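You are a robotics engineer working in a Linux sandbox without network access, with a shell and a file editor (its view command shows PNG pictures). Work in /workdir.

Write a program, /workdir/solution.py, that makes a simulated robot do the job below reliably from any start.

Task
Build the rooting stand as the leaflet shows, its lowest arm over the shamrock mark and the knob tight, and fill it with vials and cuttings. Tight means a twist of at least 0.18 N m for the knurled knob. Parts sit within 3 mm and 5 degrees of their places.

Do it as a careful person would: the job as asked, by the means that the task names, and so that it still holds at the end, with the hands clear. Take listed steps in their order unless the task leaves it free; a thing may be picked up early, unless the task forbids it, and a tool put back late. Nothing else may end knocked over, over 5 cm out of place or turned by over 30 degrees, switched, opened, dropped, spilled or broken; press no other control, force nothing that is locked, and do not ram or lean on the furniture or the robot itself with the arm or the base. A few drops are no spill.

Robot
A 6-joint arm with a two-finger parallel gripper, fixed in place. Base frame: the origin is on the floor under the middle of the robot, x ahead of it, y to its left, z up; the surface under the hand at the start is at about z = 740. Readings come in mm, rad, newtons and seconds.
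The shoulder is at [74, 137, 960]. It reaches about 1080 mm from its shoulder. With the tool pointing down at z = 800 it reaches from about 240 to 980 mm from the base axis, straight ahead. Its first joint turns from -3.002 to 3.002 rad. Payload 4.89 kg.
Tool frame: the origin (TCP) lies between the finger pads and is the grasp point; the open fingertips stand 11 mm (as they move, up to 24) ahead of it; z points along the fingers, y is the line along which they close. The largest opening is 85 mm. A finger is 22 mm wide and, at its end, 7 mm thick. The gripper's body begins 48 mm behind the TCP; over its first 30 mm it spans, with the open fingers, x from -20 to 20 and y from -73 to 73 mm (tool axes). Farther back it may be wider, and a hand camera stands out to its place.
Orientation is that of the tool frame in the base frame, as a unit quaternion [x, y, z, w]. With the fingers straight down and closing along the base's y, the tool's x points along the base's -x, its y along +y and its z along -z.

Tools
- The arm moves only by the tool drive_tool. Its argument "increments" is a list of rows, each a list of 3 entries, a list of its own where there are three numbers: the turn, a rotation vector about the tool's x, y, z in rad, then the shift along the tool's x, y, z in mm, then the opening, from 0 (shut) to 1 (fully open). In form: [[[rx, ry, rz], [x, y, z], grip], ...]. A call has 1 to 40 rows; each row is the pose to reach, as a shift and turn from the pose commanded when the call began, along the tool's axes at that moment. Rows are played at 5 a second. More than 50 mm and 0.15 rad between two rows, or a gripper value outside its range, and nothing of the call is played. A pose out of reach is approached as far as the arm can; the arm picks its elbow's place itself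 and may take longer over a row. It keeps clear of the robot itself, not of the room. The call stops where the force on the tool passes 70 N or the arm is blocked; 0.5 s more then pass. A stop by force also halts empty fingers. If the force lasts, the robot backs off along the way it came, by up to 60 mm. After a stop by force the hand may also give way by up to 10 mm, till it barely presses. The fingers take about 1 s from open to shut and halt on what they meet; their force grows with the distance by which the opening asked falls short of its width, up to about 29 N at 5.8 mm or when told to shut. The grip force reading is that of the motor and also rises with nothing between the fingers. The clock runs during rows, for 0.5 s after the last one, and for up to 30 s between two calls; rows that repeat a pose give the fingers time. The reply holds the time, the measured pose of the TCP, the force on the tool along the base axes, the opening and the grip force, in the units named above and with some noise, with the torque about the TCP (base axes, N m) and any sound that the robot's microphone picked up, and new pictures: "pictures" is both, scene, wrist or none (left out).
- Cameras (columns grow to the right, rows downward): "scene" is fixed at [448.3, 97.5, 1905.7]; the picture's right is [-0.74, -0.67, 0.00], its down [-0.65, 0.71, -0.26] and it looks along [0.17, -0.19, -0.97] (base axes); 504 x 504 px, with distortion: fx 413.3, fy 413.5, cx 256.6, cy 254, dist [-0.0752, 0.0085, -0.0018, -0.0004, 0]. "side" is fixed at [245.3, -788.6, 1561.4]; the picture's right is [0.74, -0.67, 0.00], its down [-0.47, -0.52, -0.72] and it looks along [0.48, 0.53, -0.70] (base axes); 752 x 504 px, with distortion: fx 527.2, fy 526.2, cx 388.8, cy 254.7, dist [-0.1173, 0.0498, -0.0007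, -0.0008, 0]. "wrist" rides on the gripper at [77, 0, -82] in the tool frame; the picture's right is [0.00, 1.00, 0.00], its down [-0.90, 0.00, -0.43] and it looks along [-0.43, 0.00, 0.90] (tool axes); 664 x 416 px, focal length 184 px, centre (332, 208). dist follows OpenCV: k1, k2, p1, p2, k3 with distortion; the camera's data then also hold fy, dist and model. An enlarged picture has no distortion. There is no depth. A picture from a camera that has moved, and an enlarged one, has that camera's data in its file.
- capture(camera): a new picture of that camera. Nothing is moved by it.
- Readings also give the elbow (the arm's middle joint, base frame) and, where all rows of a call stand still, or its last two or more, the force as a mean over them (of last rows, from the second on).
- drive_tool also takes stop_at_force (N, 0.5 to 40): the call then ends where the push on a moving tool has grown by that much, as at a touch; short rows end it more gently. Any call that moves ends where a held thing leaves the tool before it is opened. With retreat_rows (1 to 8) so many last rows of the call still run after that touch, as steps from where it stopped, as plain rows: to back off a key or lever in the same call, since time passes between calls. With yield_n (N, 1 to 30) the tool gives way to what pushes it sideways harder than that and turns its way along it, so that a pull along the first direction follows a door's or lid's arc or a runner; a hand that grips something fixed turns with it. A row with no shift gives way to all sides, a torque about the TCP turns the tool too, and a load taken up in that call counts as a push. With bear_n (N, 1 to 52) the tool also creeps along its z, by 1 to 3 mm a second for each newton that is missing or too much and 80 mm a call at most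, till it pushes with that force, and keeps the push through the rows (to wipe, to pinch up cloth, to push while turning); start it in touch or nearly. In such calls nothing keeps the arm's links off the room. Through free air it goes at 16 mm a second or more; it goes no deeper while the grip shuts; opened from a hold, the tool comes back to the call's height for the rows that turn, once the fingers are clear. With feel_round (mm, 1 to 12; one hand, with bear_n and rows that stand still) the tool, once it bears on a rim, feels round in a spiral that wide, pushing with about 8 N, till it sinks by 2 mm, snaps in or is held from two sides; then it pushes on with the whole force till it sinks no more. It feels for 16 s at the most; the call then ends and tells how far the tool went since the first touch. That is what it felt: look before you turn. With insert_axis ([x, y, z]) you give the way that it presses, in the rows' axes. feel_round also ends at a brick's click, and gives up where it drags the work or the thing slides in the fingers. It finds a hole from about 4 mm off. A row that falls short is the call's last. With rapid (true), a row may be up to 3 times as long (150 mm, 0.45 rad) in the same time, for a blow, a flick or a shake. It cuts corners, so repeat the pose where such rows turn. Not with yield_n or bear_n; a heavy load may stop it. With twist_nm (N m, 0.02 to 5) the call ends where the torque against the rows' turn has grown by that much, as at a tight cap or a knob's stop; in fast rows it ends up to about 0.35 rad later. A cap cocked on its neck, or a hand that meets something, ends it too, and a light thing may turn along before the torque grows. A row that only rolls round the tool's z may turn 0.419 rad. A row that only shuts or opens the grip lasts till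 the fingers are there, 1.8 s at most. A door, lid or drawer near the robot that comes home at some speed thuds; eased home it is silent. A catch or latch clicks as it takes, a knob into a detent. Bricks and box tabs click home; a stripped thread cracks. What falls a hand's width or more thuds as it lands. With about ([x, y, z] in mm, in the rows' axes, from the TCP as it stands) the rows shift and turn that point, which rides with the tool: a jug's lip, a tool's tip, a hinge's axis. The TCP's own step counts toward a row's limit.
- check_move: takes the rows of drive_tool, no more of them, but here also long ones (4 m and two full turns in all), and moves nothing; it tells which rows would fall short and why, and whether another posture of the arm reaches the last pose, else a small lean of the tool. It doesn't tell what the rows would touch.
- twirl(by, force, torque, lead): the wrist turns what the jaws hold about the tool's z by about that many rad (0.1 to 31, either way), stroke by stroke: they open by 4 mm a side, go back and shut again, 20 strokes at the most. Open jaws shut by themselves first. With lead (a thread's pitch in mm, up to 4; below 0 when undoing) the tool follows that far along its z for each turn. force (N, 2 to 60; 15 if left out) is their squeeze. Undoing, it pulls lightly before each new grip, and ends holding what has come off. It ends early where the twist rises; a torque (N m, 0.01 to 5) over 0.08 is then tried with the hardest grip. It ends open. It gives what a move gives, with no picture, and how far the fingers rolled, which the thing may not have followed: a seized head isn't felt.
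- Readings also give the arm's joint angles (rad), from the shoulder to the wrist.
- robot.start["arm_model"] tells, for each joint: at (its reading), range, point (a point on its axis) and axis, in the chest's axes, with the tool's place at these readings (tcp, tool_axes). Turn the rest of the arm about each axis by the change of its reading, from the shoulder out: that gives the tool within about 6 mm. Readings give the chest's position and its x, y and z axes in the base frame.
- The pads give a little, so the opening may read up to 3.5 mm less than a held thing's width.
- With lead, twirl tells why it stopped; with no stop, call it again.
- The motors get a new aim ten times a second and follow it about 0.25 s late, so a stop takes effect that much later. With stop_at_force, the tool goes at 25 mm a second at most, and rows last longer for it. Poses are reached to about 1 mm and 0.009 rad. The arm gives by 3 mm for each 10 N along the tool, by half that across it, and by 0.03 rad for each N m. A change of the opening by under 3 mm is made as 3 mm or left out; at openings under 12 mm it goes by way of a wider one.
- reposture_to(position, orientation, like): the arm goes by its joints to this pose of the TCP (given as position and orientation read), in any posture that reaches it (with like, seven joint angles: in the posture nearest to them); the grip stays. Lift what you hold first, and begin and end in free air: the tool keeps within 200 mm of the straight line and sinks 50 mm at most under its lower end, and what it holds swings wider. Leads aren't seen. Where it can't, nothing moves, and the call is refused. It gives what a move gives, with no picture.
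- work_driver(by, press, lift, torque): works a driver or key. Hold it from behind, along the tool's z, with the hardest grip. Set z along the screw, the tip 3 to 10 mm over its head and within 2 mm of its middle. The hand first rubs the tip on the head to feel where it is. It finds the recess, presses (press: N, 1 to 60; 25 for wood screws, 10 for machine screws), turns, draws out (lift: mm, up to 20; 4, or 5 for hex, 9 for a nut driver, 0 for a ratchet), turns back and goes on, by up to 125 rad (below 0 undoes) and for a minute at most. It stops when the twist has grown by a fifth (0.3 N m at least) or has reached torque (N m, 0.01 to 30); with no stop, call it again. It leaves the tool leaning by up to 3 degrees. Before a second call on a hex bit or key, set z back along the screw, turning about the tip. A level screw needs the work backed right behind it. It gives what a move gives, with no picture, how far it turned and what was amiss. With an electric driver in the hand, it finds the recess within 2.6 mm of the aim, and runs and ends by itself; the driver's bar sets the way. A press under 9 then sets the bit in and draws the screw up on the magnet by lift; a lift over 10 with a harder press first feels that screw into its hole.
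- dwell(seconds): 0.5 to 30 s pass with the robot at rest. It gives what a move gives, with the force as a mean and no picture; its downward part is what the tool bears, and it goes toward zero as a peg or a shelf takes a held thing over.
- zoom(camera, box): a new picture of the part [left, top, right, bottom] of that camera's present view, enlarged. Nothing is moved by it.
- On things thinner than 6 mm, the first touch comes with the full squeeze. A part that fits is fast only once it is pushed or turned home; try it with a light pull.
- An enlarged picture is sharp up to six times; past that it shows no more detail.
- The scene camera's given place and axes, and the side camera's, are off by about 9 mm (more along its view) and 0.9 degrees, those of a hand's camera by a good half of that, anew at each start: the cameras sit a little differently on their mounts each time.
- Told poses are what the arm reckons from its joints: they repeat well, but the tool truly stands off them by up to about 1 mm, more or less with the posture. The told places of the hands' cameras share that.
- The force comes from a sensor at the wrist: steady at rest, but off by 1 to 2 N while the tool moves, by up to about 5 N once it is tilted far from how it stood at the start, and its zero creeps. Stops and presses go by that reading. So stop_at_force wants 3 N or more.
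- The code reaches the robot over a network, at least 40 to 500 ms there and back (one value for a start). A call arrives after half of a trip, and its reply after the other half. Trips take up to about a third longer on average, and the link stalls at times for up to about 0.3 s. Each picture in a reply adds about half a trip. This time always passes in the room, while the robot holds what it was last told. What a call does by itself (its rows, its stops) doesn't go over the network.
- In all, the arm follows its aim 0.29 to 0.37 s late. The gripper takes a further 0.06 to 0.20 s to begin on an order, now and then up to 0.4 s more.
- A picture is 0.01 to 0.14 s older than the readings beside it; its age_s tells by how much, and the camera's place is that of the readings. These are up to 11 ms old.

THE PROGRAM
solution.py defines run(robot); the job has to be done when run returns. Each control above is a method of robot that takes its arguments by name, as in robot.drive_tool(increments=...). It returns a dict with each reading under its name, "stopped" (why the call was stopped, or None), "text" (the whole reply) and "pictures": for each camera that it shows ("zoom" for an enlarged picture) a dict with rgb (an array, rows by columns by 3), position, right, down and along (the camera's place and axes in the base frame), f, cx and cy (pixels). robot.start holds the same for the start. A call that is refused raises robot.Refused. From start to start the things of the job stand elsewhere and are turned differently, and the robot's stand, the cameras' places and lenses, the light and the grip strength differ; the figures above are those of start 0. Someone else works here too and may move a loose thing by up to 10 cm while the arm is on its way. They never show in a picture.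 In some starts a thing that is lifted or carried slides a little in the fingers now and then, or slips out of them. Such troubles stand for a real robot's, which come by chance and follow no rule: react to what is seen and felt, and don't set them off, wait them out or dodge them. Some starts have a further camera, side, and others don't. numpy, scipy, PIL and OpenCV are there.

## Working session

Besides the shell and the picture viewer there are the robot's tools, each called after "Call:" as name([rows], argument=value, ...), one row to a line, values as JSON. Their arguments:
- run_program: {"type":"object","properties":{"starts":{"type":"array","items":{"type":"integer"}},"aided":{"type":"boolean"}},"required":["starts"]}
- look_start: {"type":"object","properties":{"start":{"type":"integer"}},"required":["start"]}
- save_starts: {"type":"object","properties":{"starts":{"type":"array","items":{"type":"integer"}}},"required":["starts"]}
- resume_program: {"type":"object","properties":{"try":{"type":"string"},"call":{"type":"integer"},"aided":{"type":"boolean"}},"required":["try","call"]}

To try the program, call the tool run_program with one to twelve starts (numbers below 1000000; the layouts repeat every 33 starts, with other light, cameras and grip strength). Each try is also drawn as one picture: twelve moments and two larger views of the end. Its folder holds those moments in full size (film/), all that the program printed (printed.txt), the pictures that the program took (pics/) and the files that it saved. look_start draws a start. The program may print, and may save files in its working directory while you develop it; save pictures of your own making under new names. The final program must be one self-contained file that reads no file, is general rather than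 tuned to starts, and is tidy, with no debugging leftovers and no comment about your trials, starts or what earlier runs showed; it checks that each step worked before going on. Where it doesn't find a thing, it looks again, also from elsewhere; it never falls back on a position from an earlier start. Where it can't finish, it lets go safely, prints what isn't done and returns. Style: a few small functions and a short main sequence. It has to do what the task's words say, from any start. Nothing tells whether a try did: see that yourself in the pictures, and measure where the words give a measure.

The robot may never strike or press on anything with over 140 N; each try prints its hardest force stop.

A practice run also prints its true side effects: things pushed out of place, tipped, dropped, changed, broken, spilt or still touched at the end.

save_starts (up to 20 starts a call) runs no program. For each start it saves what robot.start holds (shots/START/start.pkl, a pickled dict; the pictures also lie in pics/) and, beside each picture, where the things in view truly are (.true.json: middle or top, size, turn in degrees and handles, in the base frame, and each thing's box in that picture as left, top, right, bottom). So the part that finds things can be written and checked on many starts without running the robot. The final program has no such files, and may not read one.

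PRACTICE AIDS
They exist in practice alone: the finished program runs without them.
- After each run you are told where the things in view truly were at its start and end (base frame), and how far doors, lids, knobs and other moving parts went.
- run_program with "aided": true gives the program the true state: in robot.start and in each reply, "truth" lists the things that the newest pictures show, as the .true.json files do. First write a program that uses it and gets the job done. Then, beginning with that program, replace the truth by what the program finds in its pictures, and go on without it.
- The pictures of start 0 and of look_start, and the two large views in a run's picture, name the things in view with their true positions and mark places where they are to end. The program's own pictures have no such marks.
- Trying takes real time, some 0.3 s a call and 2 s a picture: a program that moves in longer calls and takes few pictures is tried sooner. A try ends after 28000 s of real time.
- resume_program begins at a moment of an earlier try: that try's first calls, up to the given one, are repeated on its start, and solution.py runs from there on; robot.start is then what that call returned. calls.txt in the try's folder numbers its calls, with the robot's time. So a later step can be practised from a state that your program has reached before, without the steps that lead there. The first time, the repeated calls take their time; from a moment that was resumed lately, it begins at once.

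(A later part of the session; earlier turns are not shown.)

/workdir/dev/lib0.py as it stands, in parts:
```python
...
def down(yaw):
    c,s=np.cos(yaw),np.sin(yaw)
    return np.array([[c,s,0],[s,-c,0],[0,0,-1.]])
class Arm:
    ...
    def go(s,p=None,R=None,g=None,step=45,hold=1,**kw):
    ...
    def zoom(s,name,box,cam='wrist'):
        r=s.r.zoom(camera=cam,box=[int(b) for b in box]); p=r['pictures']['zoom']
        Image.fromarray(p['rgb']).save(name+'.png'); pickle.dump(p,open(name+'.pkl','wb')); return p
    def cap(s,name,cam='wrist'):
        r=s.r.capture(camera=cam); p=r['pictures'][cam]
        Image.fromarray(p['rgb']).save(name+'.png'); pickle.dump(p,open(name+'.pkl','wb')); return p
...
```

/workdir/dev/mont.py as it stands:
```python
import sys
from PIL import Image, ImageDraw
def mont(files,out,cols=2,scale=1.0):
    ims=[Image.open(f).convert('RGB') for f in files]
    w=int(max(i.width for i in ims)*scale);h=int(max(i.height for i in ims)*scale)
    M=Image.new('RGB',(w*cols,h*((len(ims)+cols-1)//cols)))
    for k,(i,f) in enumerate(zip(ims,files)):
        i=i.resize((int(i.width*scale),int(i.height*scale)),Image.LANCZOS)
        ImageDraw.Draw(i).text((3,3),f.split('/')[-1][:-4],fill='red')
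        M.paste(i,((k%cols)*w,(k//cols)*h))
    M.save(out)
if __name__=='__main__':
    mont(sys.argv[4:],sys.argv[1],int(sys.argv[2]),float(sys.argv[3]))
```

Call:
run_program(starts=[0])

```text
start 0: the program ran to its end; ended at 57 s after 30 calls; force stops 0; side effects: none; picture: runs/006_start0/film.png
truly, at the start (base frame, mm): marble foot middle [727.0, -58.0, 838.0], turned -95.0 degrees; foot collar middle [753.0, 79.0, 746.0], turned -26.0 degrees; long sleeve middle [625.0, 235.0, 760.0], turned -159.0 degrees; oak arm middle [652.0, 379.0, 746.0], turned 49.0 degrees; spacer ring middle [653.0, -199.0, 748.0], turned -139.0 degrees; oak arm middle [651.0, 142.0, 746.0], turned 140.0 degrees; spacer ring middle [883.0, 138.0, 748.0], turned -52.0 degrees; oak arm middle [874.0, 286.0, 746.0], turned -114.0 degrees; spacer ring middle [808.0, 169.0, 748.0], turned 92.0 degrees; oak arm middle [837.0, 417.0, 746.0], turned 165.0 degrees; top washer middle [861.0, 16.0, 744.0], turned -156.0 degrees; blue vial middle [871.0, -42.0, 776.0], turned 21.0 degrees; spider plantlet middle [715.0, -609.0, 753.0], turned -135.0 degrees; blue vial middle [558.0, -3.0, 776.0], turned -165.0 degrees; purple cutting middle [552.0, -123.0, 754.0], turned 36.0 degrees; blue vial middle [840.0, -181.0, 776.0], turned -146.0 degrees
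truly, at the end (base frame, mm): marble foot middle [727.0, -58.0, 838.0], turned -95.0 degrees; foot collar middle [753.0, 79.0, 746.0], turned -26.0 degrees; long sleeve middle [625.0, 235.0, 760.0], turned -159.0 degrees; oak arm middle [652.0, 379.0, 746.0], turned 49.0 degrees; spacer ring middle [653.0, -199.0, 748.0], turned -139.0 degrees; oak arm middle [651.0, 142.0, 746.0], turned 140.0 degrees; spacer ring middle [883.0, 138.0, 748.0], turned -52.0 degrees; oak arm middle [874.0, 286.0, 746.0], turned -114.0 degrees; spacer ring middle [808.0, 169.0, 748.0], turned 92.0 degrees; oak arm middle [837.0, 417.0, 746.0], turned 165.0 degrees; top washer middle [861.0, 16.0, 744.0], turned -156.0 degrees; blue vial middle [871.0, -42.0, 776.0], turned 21.0 degrees; spider plantlet middle [715.0, -609.0, 753.0], turned -135.0 degrees; blue vial middle [558.0, -3.0, 776.0], turned -165.0 degrees; purple cutting middle [552.0, -123.0, 754.0], turned 36.0 degrees; blue vial middle [840.0, -181.0, 776.0], turned -146.0 degrees
0.002, 1.0, -0.002, 0.0] F [-0.7, 0.3, 0.5] w 0.0 23.3 None t 41.3
go [ 450. -300.  755.] -> [449.4, -300.1, 764.0] [0.002, 1.0, -0.002, 0.0] F [-0.2, 0.2, 0.9] w 0.0 23.0 stopped in row 11: the force on the tool changed by as much as was asked; the commanded pose now lies on the row's line, as far along as the tool got t 44.3
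clock: 44.3
position: [449.4, -300.1, 764.0]
orientation: [0.002, 1.0, -0.002, 0.0]
force: [-0.2, 0.2, 0.9]
wrist_torque: [-0.04, -0.04, 0.01]
width: 0.0
finger_force: 23.0
joint angles: [-0.932, 0.431, 0.0, 2.19, 2.625, 1.573, -0.929]
elbow: [172.0, -138.8, 1346.1]
joints allow a turn about the tool's z of: [3.84, -2.094]
chest position: [0.1, -0.1, 960.1]
chest axes: [[1.0, 0.0, 0.0], [0.0, 1.0, 0.0], [0.0, 0.0, 1.0]]
stopped in row 11: the force on the tool changed by as much as was asked; the commanded pose now lies on the row's line, as far along as the tool got
clock: 46.1
position: [449.5, -300.1, 764.0]
orientation: [0.002, 1.0, -0.002, 0.0]
force: [-0.2, 0.0, 0.5]
mean force: [-0.3, -0.04, 0.61]
wrist_torque: [-0.01, -0.02, 0.01]
width: 0.0
finger_force: 23.1
joint angles: [-0.932, 0.431, 0.0, 2.19, 2.627, 1.573, -0.929]
elbow: [172.0, -138.8, 1346.1]
chest position: [0.1, -0.1, 960.1]
chest axes: [[1.0, 0.0, 0.0], [0.0, 1.0, 0.0], [0.0, 0.0, 1.0]]
go [ 449.4 -300.1  774. ] -> [449.4, -299.8, 774.0] [0.002, 1.0, -0.003, 0.0] F [-0.4, -0.9, 0.2] w 0.0 23.9 None t 47.6
go [ 449.4 -300.1  774. ] -> [449.4, -299.8, 774.0] [0.002, 1.0, -0.002, 0.0] F [-0.4, -0.7, 0.2] w 85.1 0.1 None t 51.2
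go [ 450. -300.  740.] -> [450.0, -300.3, 750.9] [0.002, 1.0, -0.002, 0.0] F [-0.2, 0.2, 0.6] w 85.1 0.2 stopped in row 15: the force on the tool changed by as much as was asked; the commanded pose now lies on the row's line, as far along as the tool got t 55.0
clock: 55.0
position: [450.0, -300.3, 750.9]
orientation: [0.002, 1.0, -0.002, 0.0]
force: [-0.2, 0.2, 0.6]
wrist_torque: [-0.06, -0.05, 0.03]
width: 85.1
finger_force: 0.2
joint angles: [-0.932, 0.466, 0.0, 2.192, 2.66, 1.573, -0.929]
elbow: [180.3, -148.9, 1340.1]
joints allow a turn about the tool's z of: [3.84, -2.094]
chest position: [0.1, -0.1, 960.1]
chest axes: [[1.0, 0.0, 0.0], [0.0, 1.0, 0.0], [0.0, 0.0, 1.0]]
stopped in row 15: the force on the tool changed by as much as was asked; the commanded pose now lies on the row's line, as far along as the tool got
go [ 450.  -300.3  800.9] -> [449.7, -300.3, 800.6] [0.002, 1.0, -0.002, 0.0] F [-0.6, -0.7, 0.3] w 85.1 0.0 None t 56.7
```

```bash
cd /workdir; cd runs/006_start0; grep ^go printed.txt; python3 ../../dev/mont.py ../../pics/a.png 4 0.66 g0.png g1.png g2.png g3.png gw0.png gw1.png gw2.png gw3.png
```

```text
go [ 450. -300. 1100.] -> [449.9, -300.4, 1100.2] [-0.001, 1.0, -0.001, 0.0] F [0.2, 0.1, 0.8] w 85.1 0.1 None t 2.9
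go [ 450. -400. 1200.] -> [449.8, -400.0, 1199.8] [0.359, 0.933, -0.002, 0.001] F [-0.1, -0.5, 0.1] w 85.1 0.0 None t 5.6
go [ 450. -400. 1200.] -> [449.8, -400.0, 1199.8] [0.359, 0.933, -0.002, 0.001] F [-0.2, -0.6, 0.1] w 85.1 0.0 None t 7.8
go [ 450. -400. 1200.] -> [449.7, -399.9, 1199.9] [0.914, 0.407, -0.002, 0.0] F [-0.6, -0.6, -0.5] w 85.1 0.1 None t 13.6
go [ 450. -400. 1200.] -> [449.7, -399.9, 1199.8] [0.914, 0.407, -0.002, 0.0] F [-0.6, -0.7, -0.6] w 30.5 0.2 None t 17.9
go [ 450. -400. 1200.] -> [449.7, -399.9, 1199.8] [0.914, 0.407, -0.002, 0.0] F [-0.4, -0.8, -0.2] w 0.0 23.8 None t 22.1
go [ 450. -300.  900.] -> [449.6, -299.7, 899.9] [0.001, 1.0, -0.002, 0.0] F [0.3, 0.0, 0.6] w 0.0 23.5 None t 28.1
go [ 450. -300.  772.] -> [449.3, -299.5, 771.9] [0.002, 1.0, -0.002, 0.0] F [-0.4, -0.3, 0.2] w 0.0 22.8 None t 30.3
go [ 450.5 -300.   772. ] -> [450.2, -300.2, 771.9] [0.002, 1.0, -0.002, 0.0] F [-0.6, -0.2, 0.4] w 0.0 24.2 None t 31.6
go [ 451. -300.  772.] -> [450.2, -300.2, 771.9] [0.002, 1.0, -0.002, 0.0] F [-0.5, -0.4, 0.3] w 0.0 23.6 None t 33.0
go [ 451.5 -300.   772. ] -> [450.8, -299.4, 771.7] [0.002, 1.0, -0.002, 0.0] F [-0.8, -0.6, 0.4] w 0.0 23.2 None t 34.4
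go [ 452.5 -300.   772. ] -> [452.2, -300.0, 771.7] [0.002, 1.0, -0.002, 0.0] F [-0.5, 0.1, 0.7] w 0.0 23.7 None t 35.8
go [ 452. -300.  772.] -> [452.1, -300.0, 771.7] [0.002, 1.0, -0.003, 0.0] F [-0.7, 0.2, 0.5] w 0.0 23.3 None t 37.1
go [ 451.5 -300.   772. ] -> [450.8, -300.0, 772.0] [0.002, 1.0, -0.002, 0.0] F [-0.6, 0.3, 0.3] w 0.0 23.6 None t 38.5
go [ 451. -300.  772.] -> [450.8, -300.0, 772.0] [0.002, 1.0, -0.002, 0.0] F [-0.7, 0.2, 0.2] w 0.0 23.8 None t 39.9
go [ 450. -300.  772.] -> [449.3, -299.8, 772.0] [0.002, 1.0, -0.002, 0.0] F [-0.7, 0.3, 0.5] w 0.0 23.3 None t 41.3
go [ 450. -300.  755.] -> [449.4, -300.1, 764.0] [0.002, 1.0, -0.002, 0.0] F [-0.2, 0.2, 0.9] w 0.0 23.0 stopped in row 11: the force on the tool changed by as much as was asked; the commanded pose now lies on the row's line, as far along as the tool got t 44.3
go [ 449.4 -300.1  774. ] -> [449.4, -299.8, 774.0] [0.002, 1.0, -0.003, 0.0] F [-0.4, -0.9, 0.2] w 0.0 23.9 None t 47.6
go [ 449.4 -300.1  774. ] -> [449.4, -299.8, 774.0] [0.002, 1.0, -0.002, 0.0] F [-0.4, -0.7, 0.2] w 85.1 0.1 None t 51.2
go [ 450. -300.  740.] -> [450.0, -300.3, 750.9] [0.002, 1.0, -0.002, 0.0] F [-0.2, 0.2, 0.6] w 85.1 0.2 stopped in row 15: the force on the tool changed by as much as was asked; the commanded pose now lies on the row's line, as far along as the tool got t 55.0
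go [ 450.  -300.3  800.9] -> [449.7, -300.3, 800.6] [0.002, 1.0, -0.002, 0.0] F [-0.6, -0.7, 0.3] w 85.1 0.0 None t 56.7
```

View /workdir/pics/a.png

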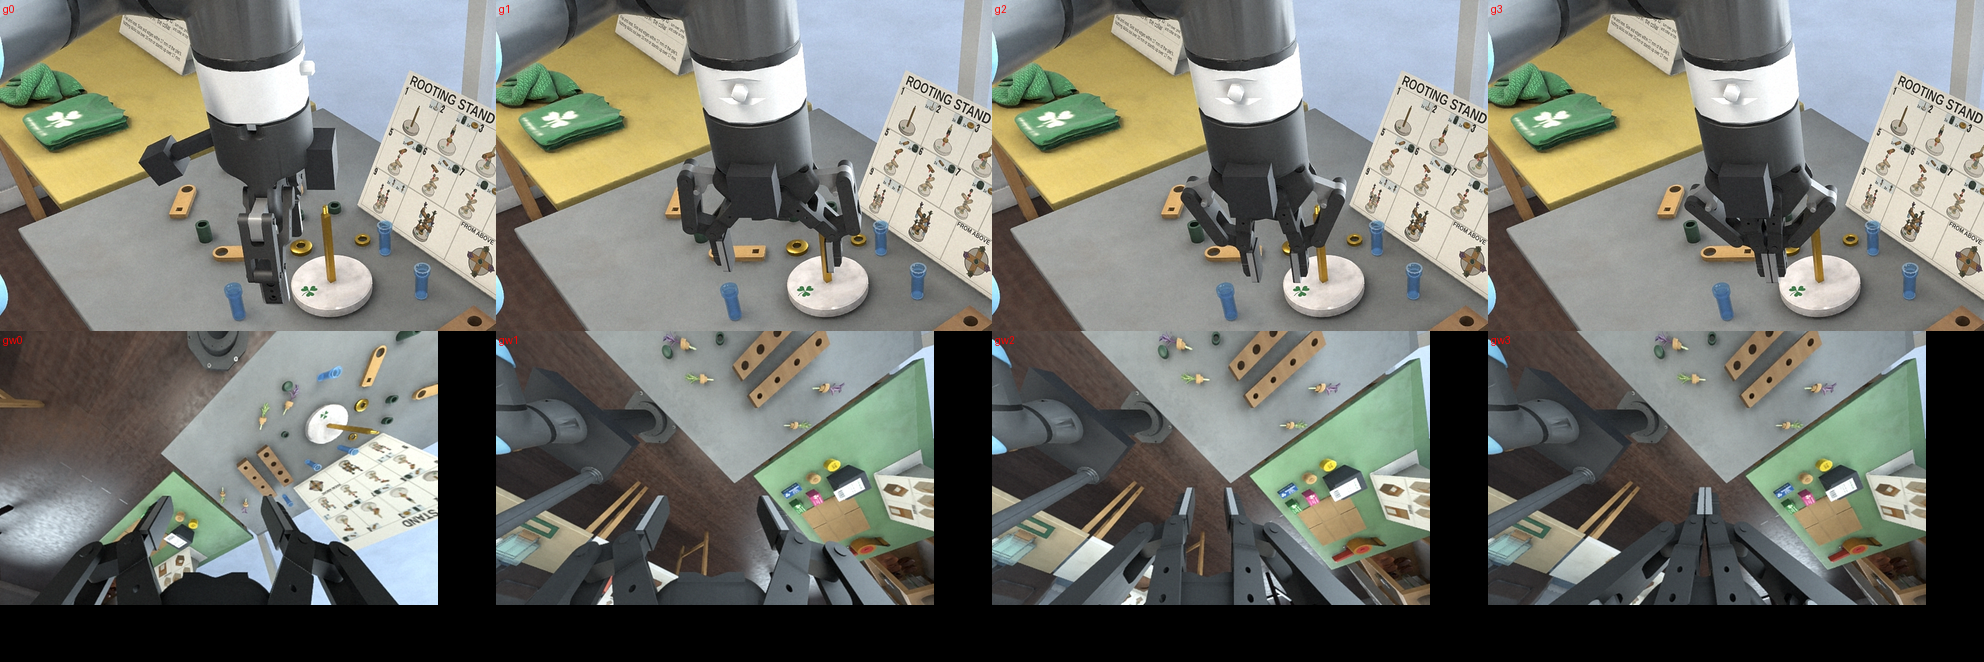

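```bash
cd /workdir/runs/006_start0; python3 - <<'EOF'
import pickle, numpy as np, cv2
from PIL import Image
def proj(p,X):
    d=np.array(X,float)-p['position']
    return np.array([p['cx']+p['f']*(d@p['right'])/(d@p['along']),p['cy']+p['f']*(d@p['down'])/(d@p['along'])])
out=[]
for i in (0,1,2):
    p=pickle.load(open(f'g{i}.pkl','rb')); P,R,_,q=pickle.load(open(f'g{i}_pose.pkl','rb'))
    im=cv2.resize(p['rgb'][:,150:600],None,fx=1.5,fy=1.5); im=(255*(im/255.)**.6).astype(np.uint8)
    f=lambda X:tuple(((proj(p,P+R@np.array(X))-[150,0])*1.5).astype(int).tolist())
    for a in range(-100,101,20):
        e=lambda a,z:[a,0,z] if i==0 else [0,a,z]
        cv2.line(im,f(e(a,-200)),f(e(a,20)),(255,0,0) if a==0 else (0,255,255),1)
    for z in range(-200,21,20):
        cv2.line(im,f(e(-100,z)),f(e(100,z)),(255,0,0) if z%100==0 else (0,255,255),1)
    out.append(im)
Image.fromarray(np.hstack(out)).save('../../pics/a.png')
EOF
```

```text
(no output)
```

View /workdir/pics/a.png

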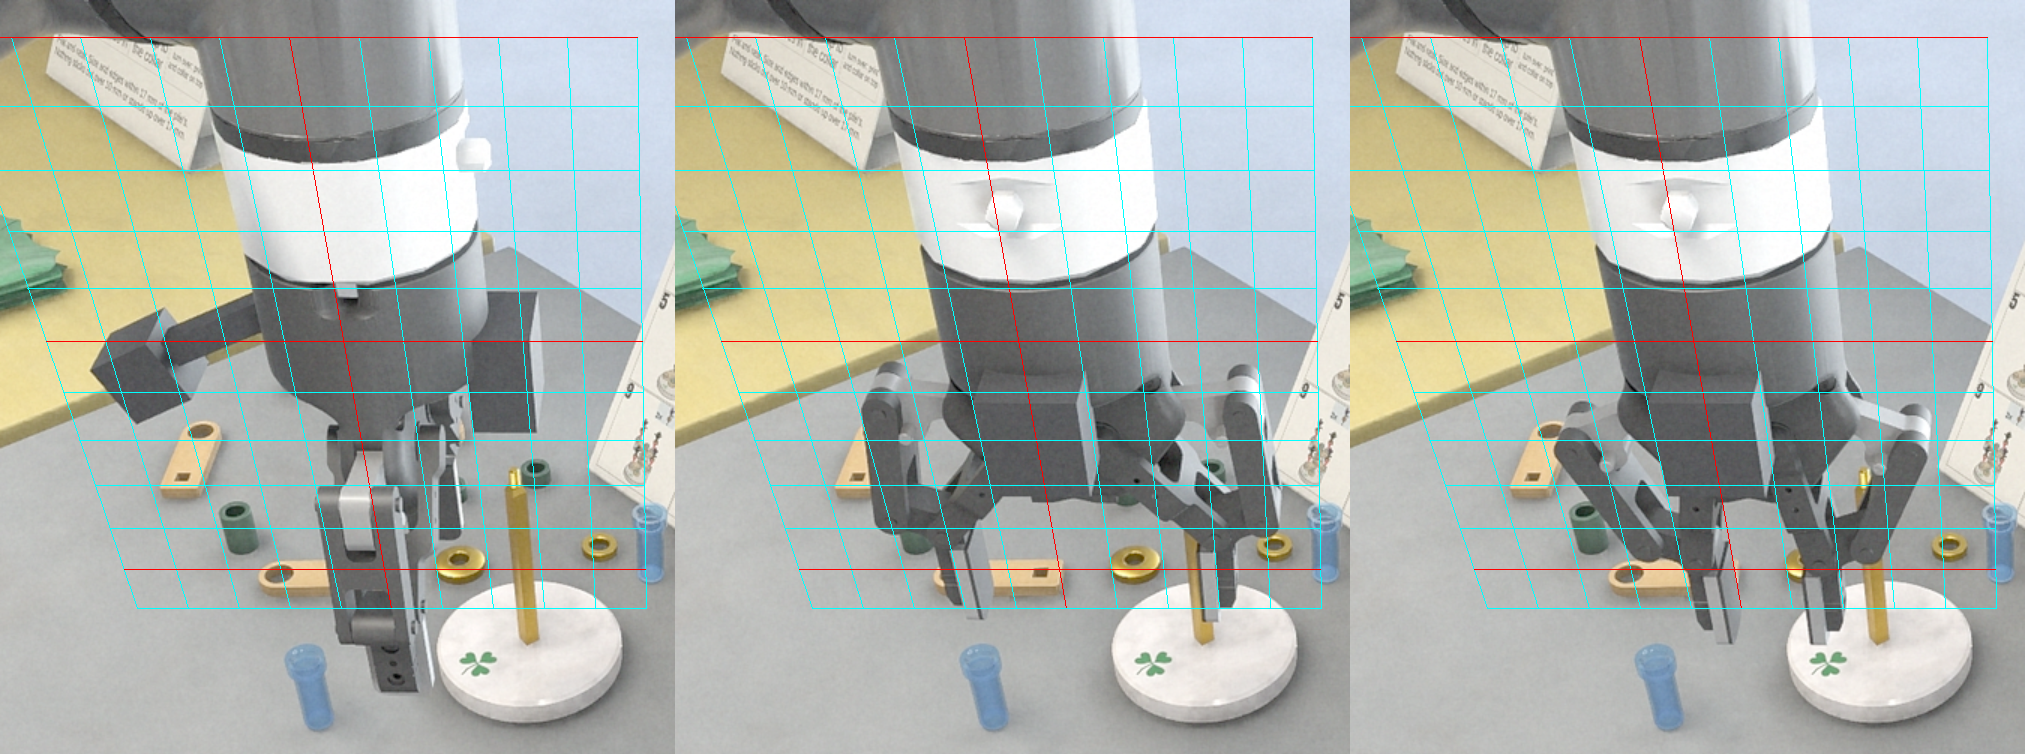

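```bash
cd /workdir; cat >> dev/lib0.py <<'EOF'
def tilt(yaw,t):
    return down(np.radians(yaw))@Rot.from_euler('y',t,degrees=True).as_matrix()
def tip(w): return 10.7+np.sqrt(57.15**2-(w/2-5.1)**2)-43.3
def truth(a,name,near=None):
    r=a.r.capture(camera='side')
    c=[t for t in r['truth'] if t['name']==name]
    if near is not None: c.sort(key=lambda t:np.linalg.norm(np.array(t['centre'][:2])-near))
    print('truth',c[0]); return c[0]
def zoomat(a,name,cam,X,half):
    p=a.r.start['pictures'][cam]; u,v=proj(p,X); h=half*p['f']/np.linalg.norm(np.array(X)-p['position'])
    return a.zoom(name,[u-h,v-h,u+h,v+h],cam)
def hand(a,name): a.zoom(name,[332-83,250-52,332+83,250+52])
def F(a):
    r=a.r.dwell(seconds=.5); print('   F',r['mean force'],r['wrist_torque'],r['position'],r['width'])
EOF
cat dev/lib0.py > solution.py; cat >> solution.py <<'EOF'
def ring(a,name,dia,zg,zseat,yaw,t,yaw2):
    th=truth(a,name); c=np.array(th['centre'][:2]+[740.])
    R=tilt(yaw,t); off=np.array([-11*np.sign(t),0,tip(dia)])
    p=c+[0,0,zg]-R@off
    a.go([a.p[0],a.p[1],1030]); a.go([p[0],p[1],1030],R,(dia+20)/85); a.go(p+[0,0,40],hold=2); hand(a,name+'0')
    a.go(p,step=8,hold=2,stop_at_force=6); a.go(p)
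    a.go(g=0,hold=1); F(a)
    a.go(p+[0,0,30],step=10); hand(a,name+'1'); zoomat(a,name+'s1','side',c+[0,0,30],90)
    a.go(p+[0,0,230])
    f=np.array(truth(a,'marble foot')['centre'][:2]+[0.])
    R=tilt(yaw2,t); q=f+[0,0,zg]-R@off
    a.go(q+[0,0,960],R)
    f=np.array(truth(a,'marble foot')['centre'][:2]+[0.]); q=f+[0,0,zg]-R@off
    a.go(q+[0,0,960],R);a.go(q+[0,0,940],hold=2); hand(a,name+'2');F(a)
    r=a.go(q+[0,0,905],step=1.5,stop_at_force=5); hand(a,name+'3');F(a)
    if not r['stopped']:
        r=a.go(q+[0,0,zseat+2],step=5,stop_at_force=6);F(a); zoomat(a,name+'s2','side',f+[0,0,840],130)
        r=a.go(q+[0,0,zseat-4],step=1,stop_at_force=4);F(a); print('bottom',a.p[2]-q[2])
    r=a.go(g=(dia+14)/85,hold=2); print(r['text'][-200:])
    a.go(a.p-R[:,2]*60,step=15); hand(a,name+'4')
def run(robot):
    a=Arm(robot)
    ring(a,'foot collar',44,1.5,760,270,54,270)
    ring(a,'long sleeve',28,15,772,270,54,270)
    th=truth(a,'oak arm',[652,379]); y=th['yaw']; h=np.array([np.cos(np.radians(y)),np.sin(np.radians(y)),0]); c=np.array(th['centre'][:2]+[740.])
    R=tilt(y+180,20); off=np.array([-11,0,tip(36)])
    p=c+h*20+[0,0,1.5]-R@off
    a.go([a.p[0],a.p[1],1030]); a.go([p[0],p[1],1030],R,56/85); a.go(p+[0,0,40],hold=2); a.cap('arm0')
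    a.go(p,step=8,hold=2,stop_at_force=6); a.go(p); a.go(g=0); F(a); a.go(p+[0,0,30],step=10); a.zoom('arm1',[332-166,230-104,332+166,230+104])
EOF
```

```text
(no output)
```

Call:
run_program(starts=[0], aided=true)

```text
start 0: the program ran to its end; ended at 128 s after 73 calls; force stops 0; side effects: rs arm0 is still touched; picture: runs/007_start0/film.png
truly, at the start (base frame, mm): marble foot middle [727.0, -58.0, 838.0], turned -95.0 degrees; foot collar middle [753.0, 79.0, 746.0], turned -26.0 degrees; long sleeve middle [625.0, 235.0, 760.0], turned -159.0 degrees; oak arm middle [652.0, 379.0, 746.0], turned 49.0 degrees; spacer ring middle [653.0, -199.0, 748.0], turned -139.0 degrees; oak arm middle [651.0, 142.0, 746.0], turned 140.0 degrees; spacer ring middle [883.0, 138.0, 748.0], turned -52.0 degrees; oak arm middle [874.0, 286.0, 746.0], turned -114.0 degrees; spacer ring middle [808.0, 169.0, 748.0], turned 92.0 degrees; oak arm middle [837.0, 417.0, 746.0], turned 165.0 degrees; top washer middle [861.0, 16.0, 744.0], turned -156.0 degrees; blue vial middle [871.0, -42.0, 776.0], turned 21.0 degrees; spider plantlet middle [715.0, -609.0, 753.0], turned -135.0 degrees; blue vial middle [558.0, -3.0, 776.0], turned -165.0 degrees; purple cutting middle [552.0, -123.0, 754.0], turned 36.0 degrees; blue vial middle [840.0, -181.0, 776.0], turned -146.0 degrees
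truly, at the end (base frame, mm): marble foot middle [727.0, -58.0, 838.0], turned -95.0 degrees; foot collar middle [726.0, -58.0, 772.0], turned -26.0 degrees; long sleeve middle [727.0, -58.0, 798.0], turned -159.0 degrees; oak arm middle [652.0, 378.0, 775.0], turned 49.0 degrees; spacer ring middle [653.0, -199.0, 748.0], turned -139.0 degrees; oak arm middle [651.0, 142.0, 746.0], turned 140.0 degrees; spacer ring middle [883.0, 138.0, 748.0], turned -52.0 degrees; oak arm middle [874.0, 286.0, 746.0], turned -114.0 degrees; spacer ring middle [808.0, 169.0, 748.0], turned 92.0 degrees; oak arm middle [837.0, 417.0, 746.0], turned 165.0 degrees; top washer middle [861.0, 16.0, 744.0], turned -156.0 degrees; blue vial middle [871.0, -42.0, 776.0], turned 21.0 degrees; spider plantlet middle [715.0, -609.0, 753.0], turned -135.0 degrees; blue vial middle [558.0, -3.0, 776.0], turned -165.0 degrees; purple cutting middle [552.0, -123.0, 754.0], turned 36.0 degrees; blue vial middle [840.0, -181.0, 776.0], turned -146.0 degrees
2.2, 2.5] w 27.7 29.5 None t 83.0
   F [1.51, 2.25, 2.39] [0.02, 0.12, -0.15] [726.6, -45.4, 977.4] 27.7
go [727.  -45.2 942.9] -> [727.1, -45.6, 942.7] [0.63, -0.63, 0.321, 0.321] F [1.9, 2.4, 2.3] w 27.7 29.2 None t 91.0
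   F [2.0, 2.28, 2.28] [0.02, 0.18, -0.2] [727.1, -45.6, 942.8] 27.7
go [727.  -45.2 811.9] -> [727.5, -45.8, 816.4] [-0.63, 0.63, -0.322, -0.322] F [1.9, 2.2, 4.0] w 27.7 28.6 stopped in row 28: the force on the tool changed by as much as was asked; the commanded pose now lies on the row's line, as far along as the tool got t 99.5
   F [1.76, 2.29, 3.12] [0.02, 0.18, -0.19] [727.4, -45.7, 816.4] 27.7
go [727.  -45.2 805.9] -> [727.5, -45.7, 816.4] [-0.63, 0.63, -0.322, -0.322] F [1.8, 2.2, 3.4] w 27.7 28.5 stopped in row 4: the force on the tool changed by as much as was asked; the commanded pose now lies on the row's line, as far along as the tool got t 103.1
   F [1.79, 2.34, 3.13] [0.07, 0.16, -0.16] [727.5, -45.7, 816.4] 27.7
bottom 778.4805208974734
go [727.5 -45.7 816.4] -> [727.5, -45.7, 816.4] [-0.63, 0.63, -0.322, -0.322] F [1.7, 2.4, 3.0] w 42.3 0.1 None t 106.4
.513, -1.529]
elbow: [368.0, 14.0, 1253.0]
joints allow a turn about the tool's z of: [4.538, -1.396]
chest position: [0.1, -0.1, 960.1]
chest axes: [[1.0, 0.0, 0.0], [0.0, 1.0, 0.0], [0.0, 0.0, 1.0]]
go [727.5   2.8 851.7] -> [727.6, 2.8, 851.2] [-0.63, 0.63, -0.322, -0.322] F [1.7, 2.3, 2.1] w 42.3 0.0 None t 108.6
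truth {'name': 'oak arm', 'centre': [652.0, 379.0, 746.0], 'size': [111.0, 36.0, 12.0], 'yaw': 49.0, 'tilt': 0, 'foot_top_z': [740.0, 752.0]}
go [ 727.5    2.8 1030. ] -> [727.5, 3.2, 1029.9] [0.63, -0.63, 0.321, 0.321] F [1.3, 2.2, 1.9] w 42.3 0.1 None t 111.7
go [ 663.5  392.2 1030. ] -> [663.8, 392.6, 1029.7] [-0.408, 0.896, -0.073, -0.16] F [0.0, 0.7, 0.9] w 56.3 0.1 None t 114.7
go [663.5 392.2 806.9] -> [664.0, 391.8, 805.8] [-0.408, 0.896, -0.072, -0.159] F [-0.1, 1.6, 1.5] w 56.3 0.0 None t 117.1
go [663.5 392.2 766.9] -> [664.0, 391.8, 766.7] [-0.408, 0.896, -0.072, -0.158] F [0.1, 1.0, 0.8] w 56.3 0.2 None t 120.7
go [663.5 392.2 766.9] -> [664.0, 391.8, 766.7] [-0.408, 0.896, -0.072, -0.158] F [-0.1, 1.1, 0.6] w 56.3 0.1 None t 122.1
go [663.5 392.2 766.9] -> [664.0, 391.7, 766.3] [-0.408, 0.896, -0.071, -0.158] F [0.4, 1.4, 0.5] w 36.1 29.2 None t 124.1
   F [0.2, 1.35, 1.01] [-0.16, 0.08, 0.04] [664.0, 391.8, 766.3] 36.1
go [663.5 392.2 796.9] -> [663.8, 391.9, 795.7] [-0.408, 0.896, -0.072, -0.158] F [-0.5, 0.4, 0.7] w 36.1 28.7 None t 127.2
```

```bash
cd /workdir; cd runs/007_start0; cut -c1-190 printed.txt; python3 ../../dev/mont.py ../../pics/a.png 4 0.66 foot*.png long*.png arm*.png
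```

```text
truth {'name': 'foot collar', 'centre': [753.0, 79.0, 746.0], 'size': [44.0, 44.0, 12.0], 'yaw': -26.0, 'tilt': 0, 'foot_top_z': [740.0, 752.0]}
go [ 554.6   83.3 1030. ] -> [554.9, 83.1, 1029.7] [-0.001, 1.0, -0.001, 0.001] F [-0.3, -0.1, 0.1] w 85.1 0.1 None t 1.8
go [ 753.    90.3 1030. ] -> [753.1, 90.3, 1029.7] [-0.629, 0.632, -0.32, -0.321] F [1.9, 1.8, 2.2] w 64.4 0.0 None t 5.5
go [753.   90.3 803.3] -> [752.6, 90.2, 803.0] [-0.63, 0.63, -0.32, -0.322] F [1.3, 1.5, 2.4] w 64.4 0.2 None t 8.1
go [753.   90.3 763.3] -> [752.7, 90.1, 763.0] [-0.63, 0.63, -0.32, -0.322] F [1.5, 0.8, 2.4] w 64.4 0.1 None t 11.8
go [753.   90.3 763.3] -> [752.7, 90.1, 763.1] [-0.63, 0.63, -0.32, -0.322] F [1.5, 1.0, 2.6] w 64.4 0.2 None t 13.2
go [753.   90.3 763.3] -> [752.7, 90.1, 763.2] [0.63, -0.63, 0.321, 0.321] F [1.4, 1.1, 2.7] w 44.0 29.0 None t 15.8
   F [1.54, 0.93, 2.63] [0.16, 0.15, -0.17] [752.7, 90.1, 763.2] 44.0
go [753.   90.3 793.3] -> [752.5, 89.9, 792.7] [0.63, -0.63, 0.321, 0.321] F [1.7, 1.9, 1.5] w 44.0 28.5 None t 18.9
go [753.   90.3 993.3] -> [752.7, 90.2, 993.2] [0.63, -0.63, 0.321, 0.321] F [1.4, 1.5, 1.2] w 44.0 28.1 None t 22.6
truth {'name': 'marble foot', 'centre': [727.0, -58.0, 838.0], 'size': [150.0, 150.0, 196.0], 'yaw': -95.0, 'tilt': 0, 'foot_top_z': [740.0, 936.0]}
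go [727.  -46.7 983.3] -> [726.8, -47.0, 983.5] [0.63, -0.63, 0.321, 0.321] F [1.6, 2.4, 1.8] w 44.0 28.7 None t 25.0
truth {'name': 'marble foot', 'centre': [727.0, -58.0, 838.0], 'size': [150.0, 150.0, 196.0], 'yaw': -95.0, 'tilt': 0, 'foot_top_z': [740.0, 936.0]}
go [727.  -46.7 983.3] -> [726.8, -46.9, 983.2] [0.63, -0.63, 0.321, 0.321] F [1.6, 2.3, 1.4] w 44.0 28.0 None t 26.9
go [727.  -46.7 963.3] -> [726.8, -46.8, 962.9] [0.63, -0.63, 0.321, 0.321] F [0.9, 1.9, 1.7] w 44.0 28.4 None t 28.5
   F [0.8, 2.08, 1.71] [0.05, 0.07, -0.05] [726.8, -46.8, 963.0] 44.0
go [727.  -46.7 928.3] -> [726.9, -47.0, 928.3] [0.63, -0.63, 0.321, 0.321] F [1.9, 2.1, 1.2] w 44.0 28.5 None t 36.5
   F [1.54, 2.33, 1.15] [-0.01, 0.11, -0.13] [726.9, -47.0, 928.3] 44.0
go [727.  -46.7 785.3] -> [727.0, -47.0, 789.3] [0.63, -0.63, 0.322, 0.322] F [1.8, 2.0, 2.9] w 44.0 28.7 stopped in row 30: the force on the tool changed by as much as was asked; the comman
   F [1.83, 1.66, 2.51] [0.01, 0.14, -0.18] [727.0, -47.0, 789.3] 44.0
go [727.  -46.7 779.3] -> [727.0, -47.0, 789.3] [0.63, -0.63, 0.322, 0.322] F [2.0, 1.6, 3.1] w 43.7 28.2 stopped in row 4: the force on the tool changed by as much as was asked; the command
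   F [1.79, 1.56, 2.54] [0.02, 0.13, -0.18] [727.0, -47.0, 789.3] 43.7
bottom 765.973022965827
go [727.  -47.  789.3] -> [727.0, -47.0, 789.3] [0.63, -0.63, 0.322, 0.322] F [1.8, 1.6, 2.3] w 58.0 0.0 None t 52.3
.513, -1.532]
elbow: [381.1, 14.1, 1237.9]
joints allow a turn about the tool's z of: [4.538, -1.396]
chest position: [0.1, -0.1, 960.1]
chest axes: [[1.0, 0.0, 0.0], [0.0, 1.0, 0.0], [0.0, 0.0, 1.0]]
go [727.    1.5 824.6] -> [726.8, 0.6, 824.5] [0.63, -0.63, 0.322, 0.322] F [1.4, 1.5, 2.2] w 58.0 0.1 None t 54.5
truth {'name': 'long sleeve', 'centre': [625.0, 235.0, 760.0], 'size': [28.0, 28.0, 40.0], 'yaw': -159.0, 'tilt': 0, 'foot_top_z': [740.0, 780.0]}
go [ 727.     1.5 1030. ] -> [726.8, 0.9, 1029.8] [0.63, -0.63, 0.321, 0.321] F [1.5, 2.1, 1.9] w 58.0 0.0 None t 57.9
go [ 625.   247.8 1030. ] -> [624.9, 247.2, 1030.0] [0.63, -0.63, 0.321, 0.321] F [1.5, 1.6, 1.8] w 47.9 0.0 None t 60.4
go [625.  247.8 817.9] -> [625.0, 247.7, 818.3] [0.63, -0.63, 0.321, 0.321] F [1.5, 2.3, 3.1] w 47.9 0.1 None t 62.8
go [625.  247.8 777.9] -> [625.3, 247.7, 778.2] [0.63, -0.63, 0.321, 0.321] F [1.1, 2.1, 2.6] w 47.9 0.0 None t 66.5
go [625.  247.8 777.9] -> [625.3, 247.7, 778.4] [0.63, -0.63, 0.321, 0.321] F [1.2, 2.1, 3.1] w 47.9 0.2 None t 67.8
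go [625.  247.8 777.9] -> [625.3, 247.7, 778.4] [0.63, -0.63, 0.321, 0.321] F [1.5, 2.1, 3.0] w 27.7 28.6 None t 69.8
   F [1.23, 2.09, 3.04] [0.09, 0.08, -0.09] [625.3, 247.7, 778.4] 27.7
go [625.  247.8 807.9] -> [625.0, 247.6, 808.0] [0.63, -0.63, 0.321, 0.321] F [1.5, 1.9, 1.9] w 27.7 28.4 None t 72.9
go [ 625.   247.8 1007.9] -> [625.0, 247.5, 1008.6] [0.63, -0.63, 0.321, 0.321] F [1.1, 2.8, 2.0] w 27.7 29.0 None t 76.5
truth {'name': 'marble foot', 'centre': [727.0, -58.0, 838.0], 'size': [150.0, 150.0, 196.0], 'yaw': -95.0, 'tilt': 0, 'foot_top_z': [740.0, 936.0]}
go [727.  -45.2 997.9] -> [726.2, -45.8, 997.4] [0.63, -0.63, 0.322, 0.322] F [0.9, 2.2, 2.3] w 27.7 28.8 None t 79.6
truth {'name': 'marble foot', 'centre': [727.0, -58.0, 838.0], 'size': [150.0, 150.0, 196.0], 'yaw': -95.0, 'tilt': 0, 'foot_top_z': [740.0, 936.0]}
go [727.  -45.2 997.9] -> [726.1, -45.9, 997.4] [0.63, -0.63, 0.321, 0.321] F [1.1, 2.1, 2.3] w 27.7 28.6 None t 81.4
go [727.  -45.2 977.9] -> [726.6, -45.4, 977.3] [0.63, -0.63, 0.321, 0.321] F [1.6, 2.2, 2.5] w 27.7 29.5 None t 83.0
   F [1.51, 2.25, 2.39] [0.02, 0.12, -0.15] [726.6, -45.4, 977.4] 27.7
go [727.  -45.2 942.9] -> [727.1, -45.6, 942.7] [0.63, -0.63, 0.321, 0.321] F [1.9, 2.4, 2.3] w 27.7 29.2 None t 91.0
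   F [2.0, 2.28, 2.28] [0.02, 0.18, -0.2] [727.1, -45.6, 942.8] 27.7
go [727.  -45.2 811.9] -> [727.5, -45.8, 816.4] [-0.63, 0.63, -0.322, -0.322] F [1.9, 2.2, 4.0] w 27.7 28.6 stopped in row 28: the force on the tool changed by as much as was asked; the comm
   F [1.76, 2.29, 3.12] [0.02, 0.18, -0.19] [727.4, -45.7, 816.4] 27.7
go [727.  -45.2 805.9] -> [727.5, -45.7, 816.4] [-0.63, 0.63, -0.322, -0.322] F [1.8, 2.2, 3.4] w 27.7 28.5 stopped in row 4: the force on the tool changed by as much as was asked; the comma
   F [1.79, 2.34, 3.13] [0.07, 0.16, -0.16] [727.5, -45.7, 816.4] 27.7
bottom 778.4805208974734
go [727.5 -45.7 816.4] -> [727.5, -45.7, 816.4] [-0.63, 0.63, -0.322, -0.322] F [1.7, 2.4, 3.0] w 42.3 0.1 None t 106.4
.513, -1.529]
elbow: [368.0, 14.0, 1253.0]
joints allow a turn about the tool's z of: [4.538, -1.396]
chest position: [0.1, -0.1, 960.1]
chest axes: [[1.0, 0.0, 0.0], [0.0, 1.0, 0.0], [0.0, 0.0, 1.0]]
go [727.5   2.8 851.7] -> [727.6, 2.8, 851.2] [-0.63, 0.63, -0.322, -0.322] F [1.7, 2.3, 2.1] w 42.3 0.0 None t 108.6
truth {'name': 'oak arm', 'centre': [652.0, 379.0, 746.0], 'size': [111.0, 36.0, 12.0], 'yaw': 49.0, 'tilt': 0, 'foot_top_z': [740.0, 752.0]}
go [ 727.5    2.8 1030. ] -> [727.5, 3.2, 1029.9] [0.63, -0.63, 0.321, 0.321] F [1.3, 2.2, 1.9] w 42.3 0.1 None t 111.7
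go [ 663.5  392.2 1030. ] -> [663.8, 392.6, 1029.7] [-0.408, 0.896, -0.073, -0.16] F [0.0, 0.7, 0.9] w 56.3 0.1 None t 114.7
go [663.5 392.2 806.9] -> [664.0, 391.8, 805.8] [-0.408, 0.896, -0.072, -0.159] F [-0.1, 1.6, 1.5] w 56.3 0.0 None t 117.1
go [663.5 392.2 766.9] -> [664.0, 391.8, 766.7] [-0.408, 0.896, -0.072, -0.158] F [0.1, 1.0, 0.8] w 56.3 0.2 None t 120.7
go [663.5 392.2 766.9] -> [664.0, 391.8, 766.7] [-0.408, 0.896, -0.072, -0.158] F [-0.1, 1.1, 0.6] w 56.3 0.1 None t 122.1
go [663.5 392.2 766.9] -> [664.0, 391.7, 766.3] [-0.408, 0.896, -0.071, -0.158] F [0.4, 1.4, 0.5] w 36.1 29.2 None t 124.1
   F [0.2, 1.35, 1.01] [-0.16, 0.08, 0.04] [664.0, 391.8, 766.3] 36.1
go [663.5 392.2 796.9] -> [663.8, 391.9, 795.7] [-0.408, 0.896, -0.072, -0.158] F [-0.5, 0.4, 0.7] w 36.1 28.7 None t 127.2
```

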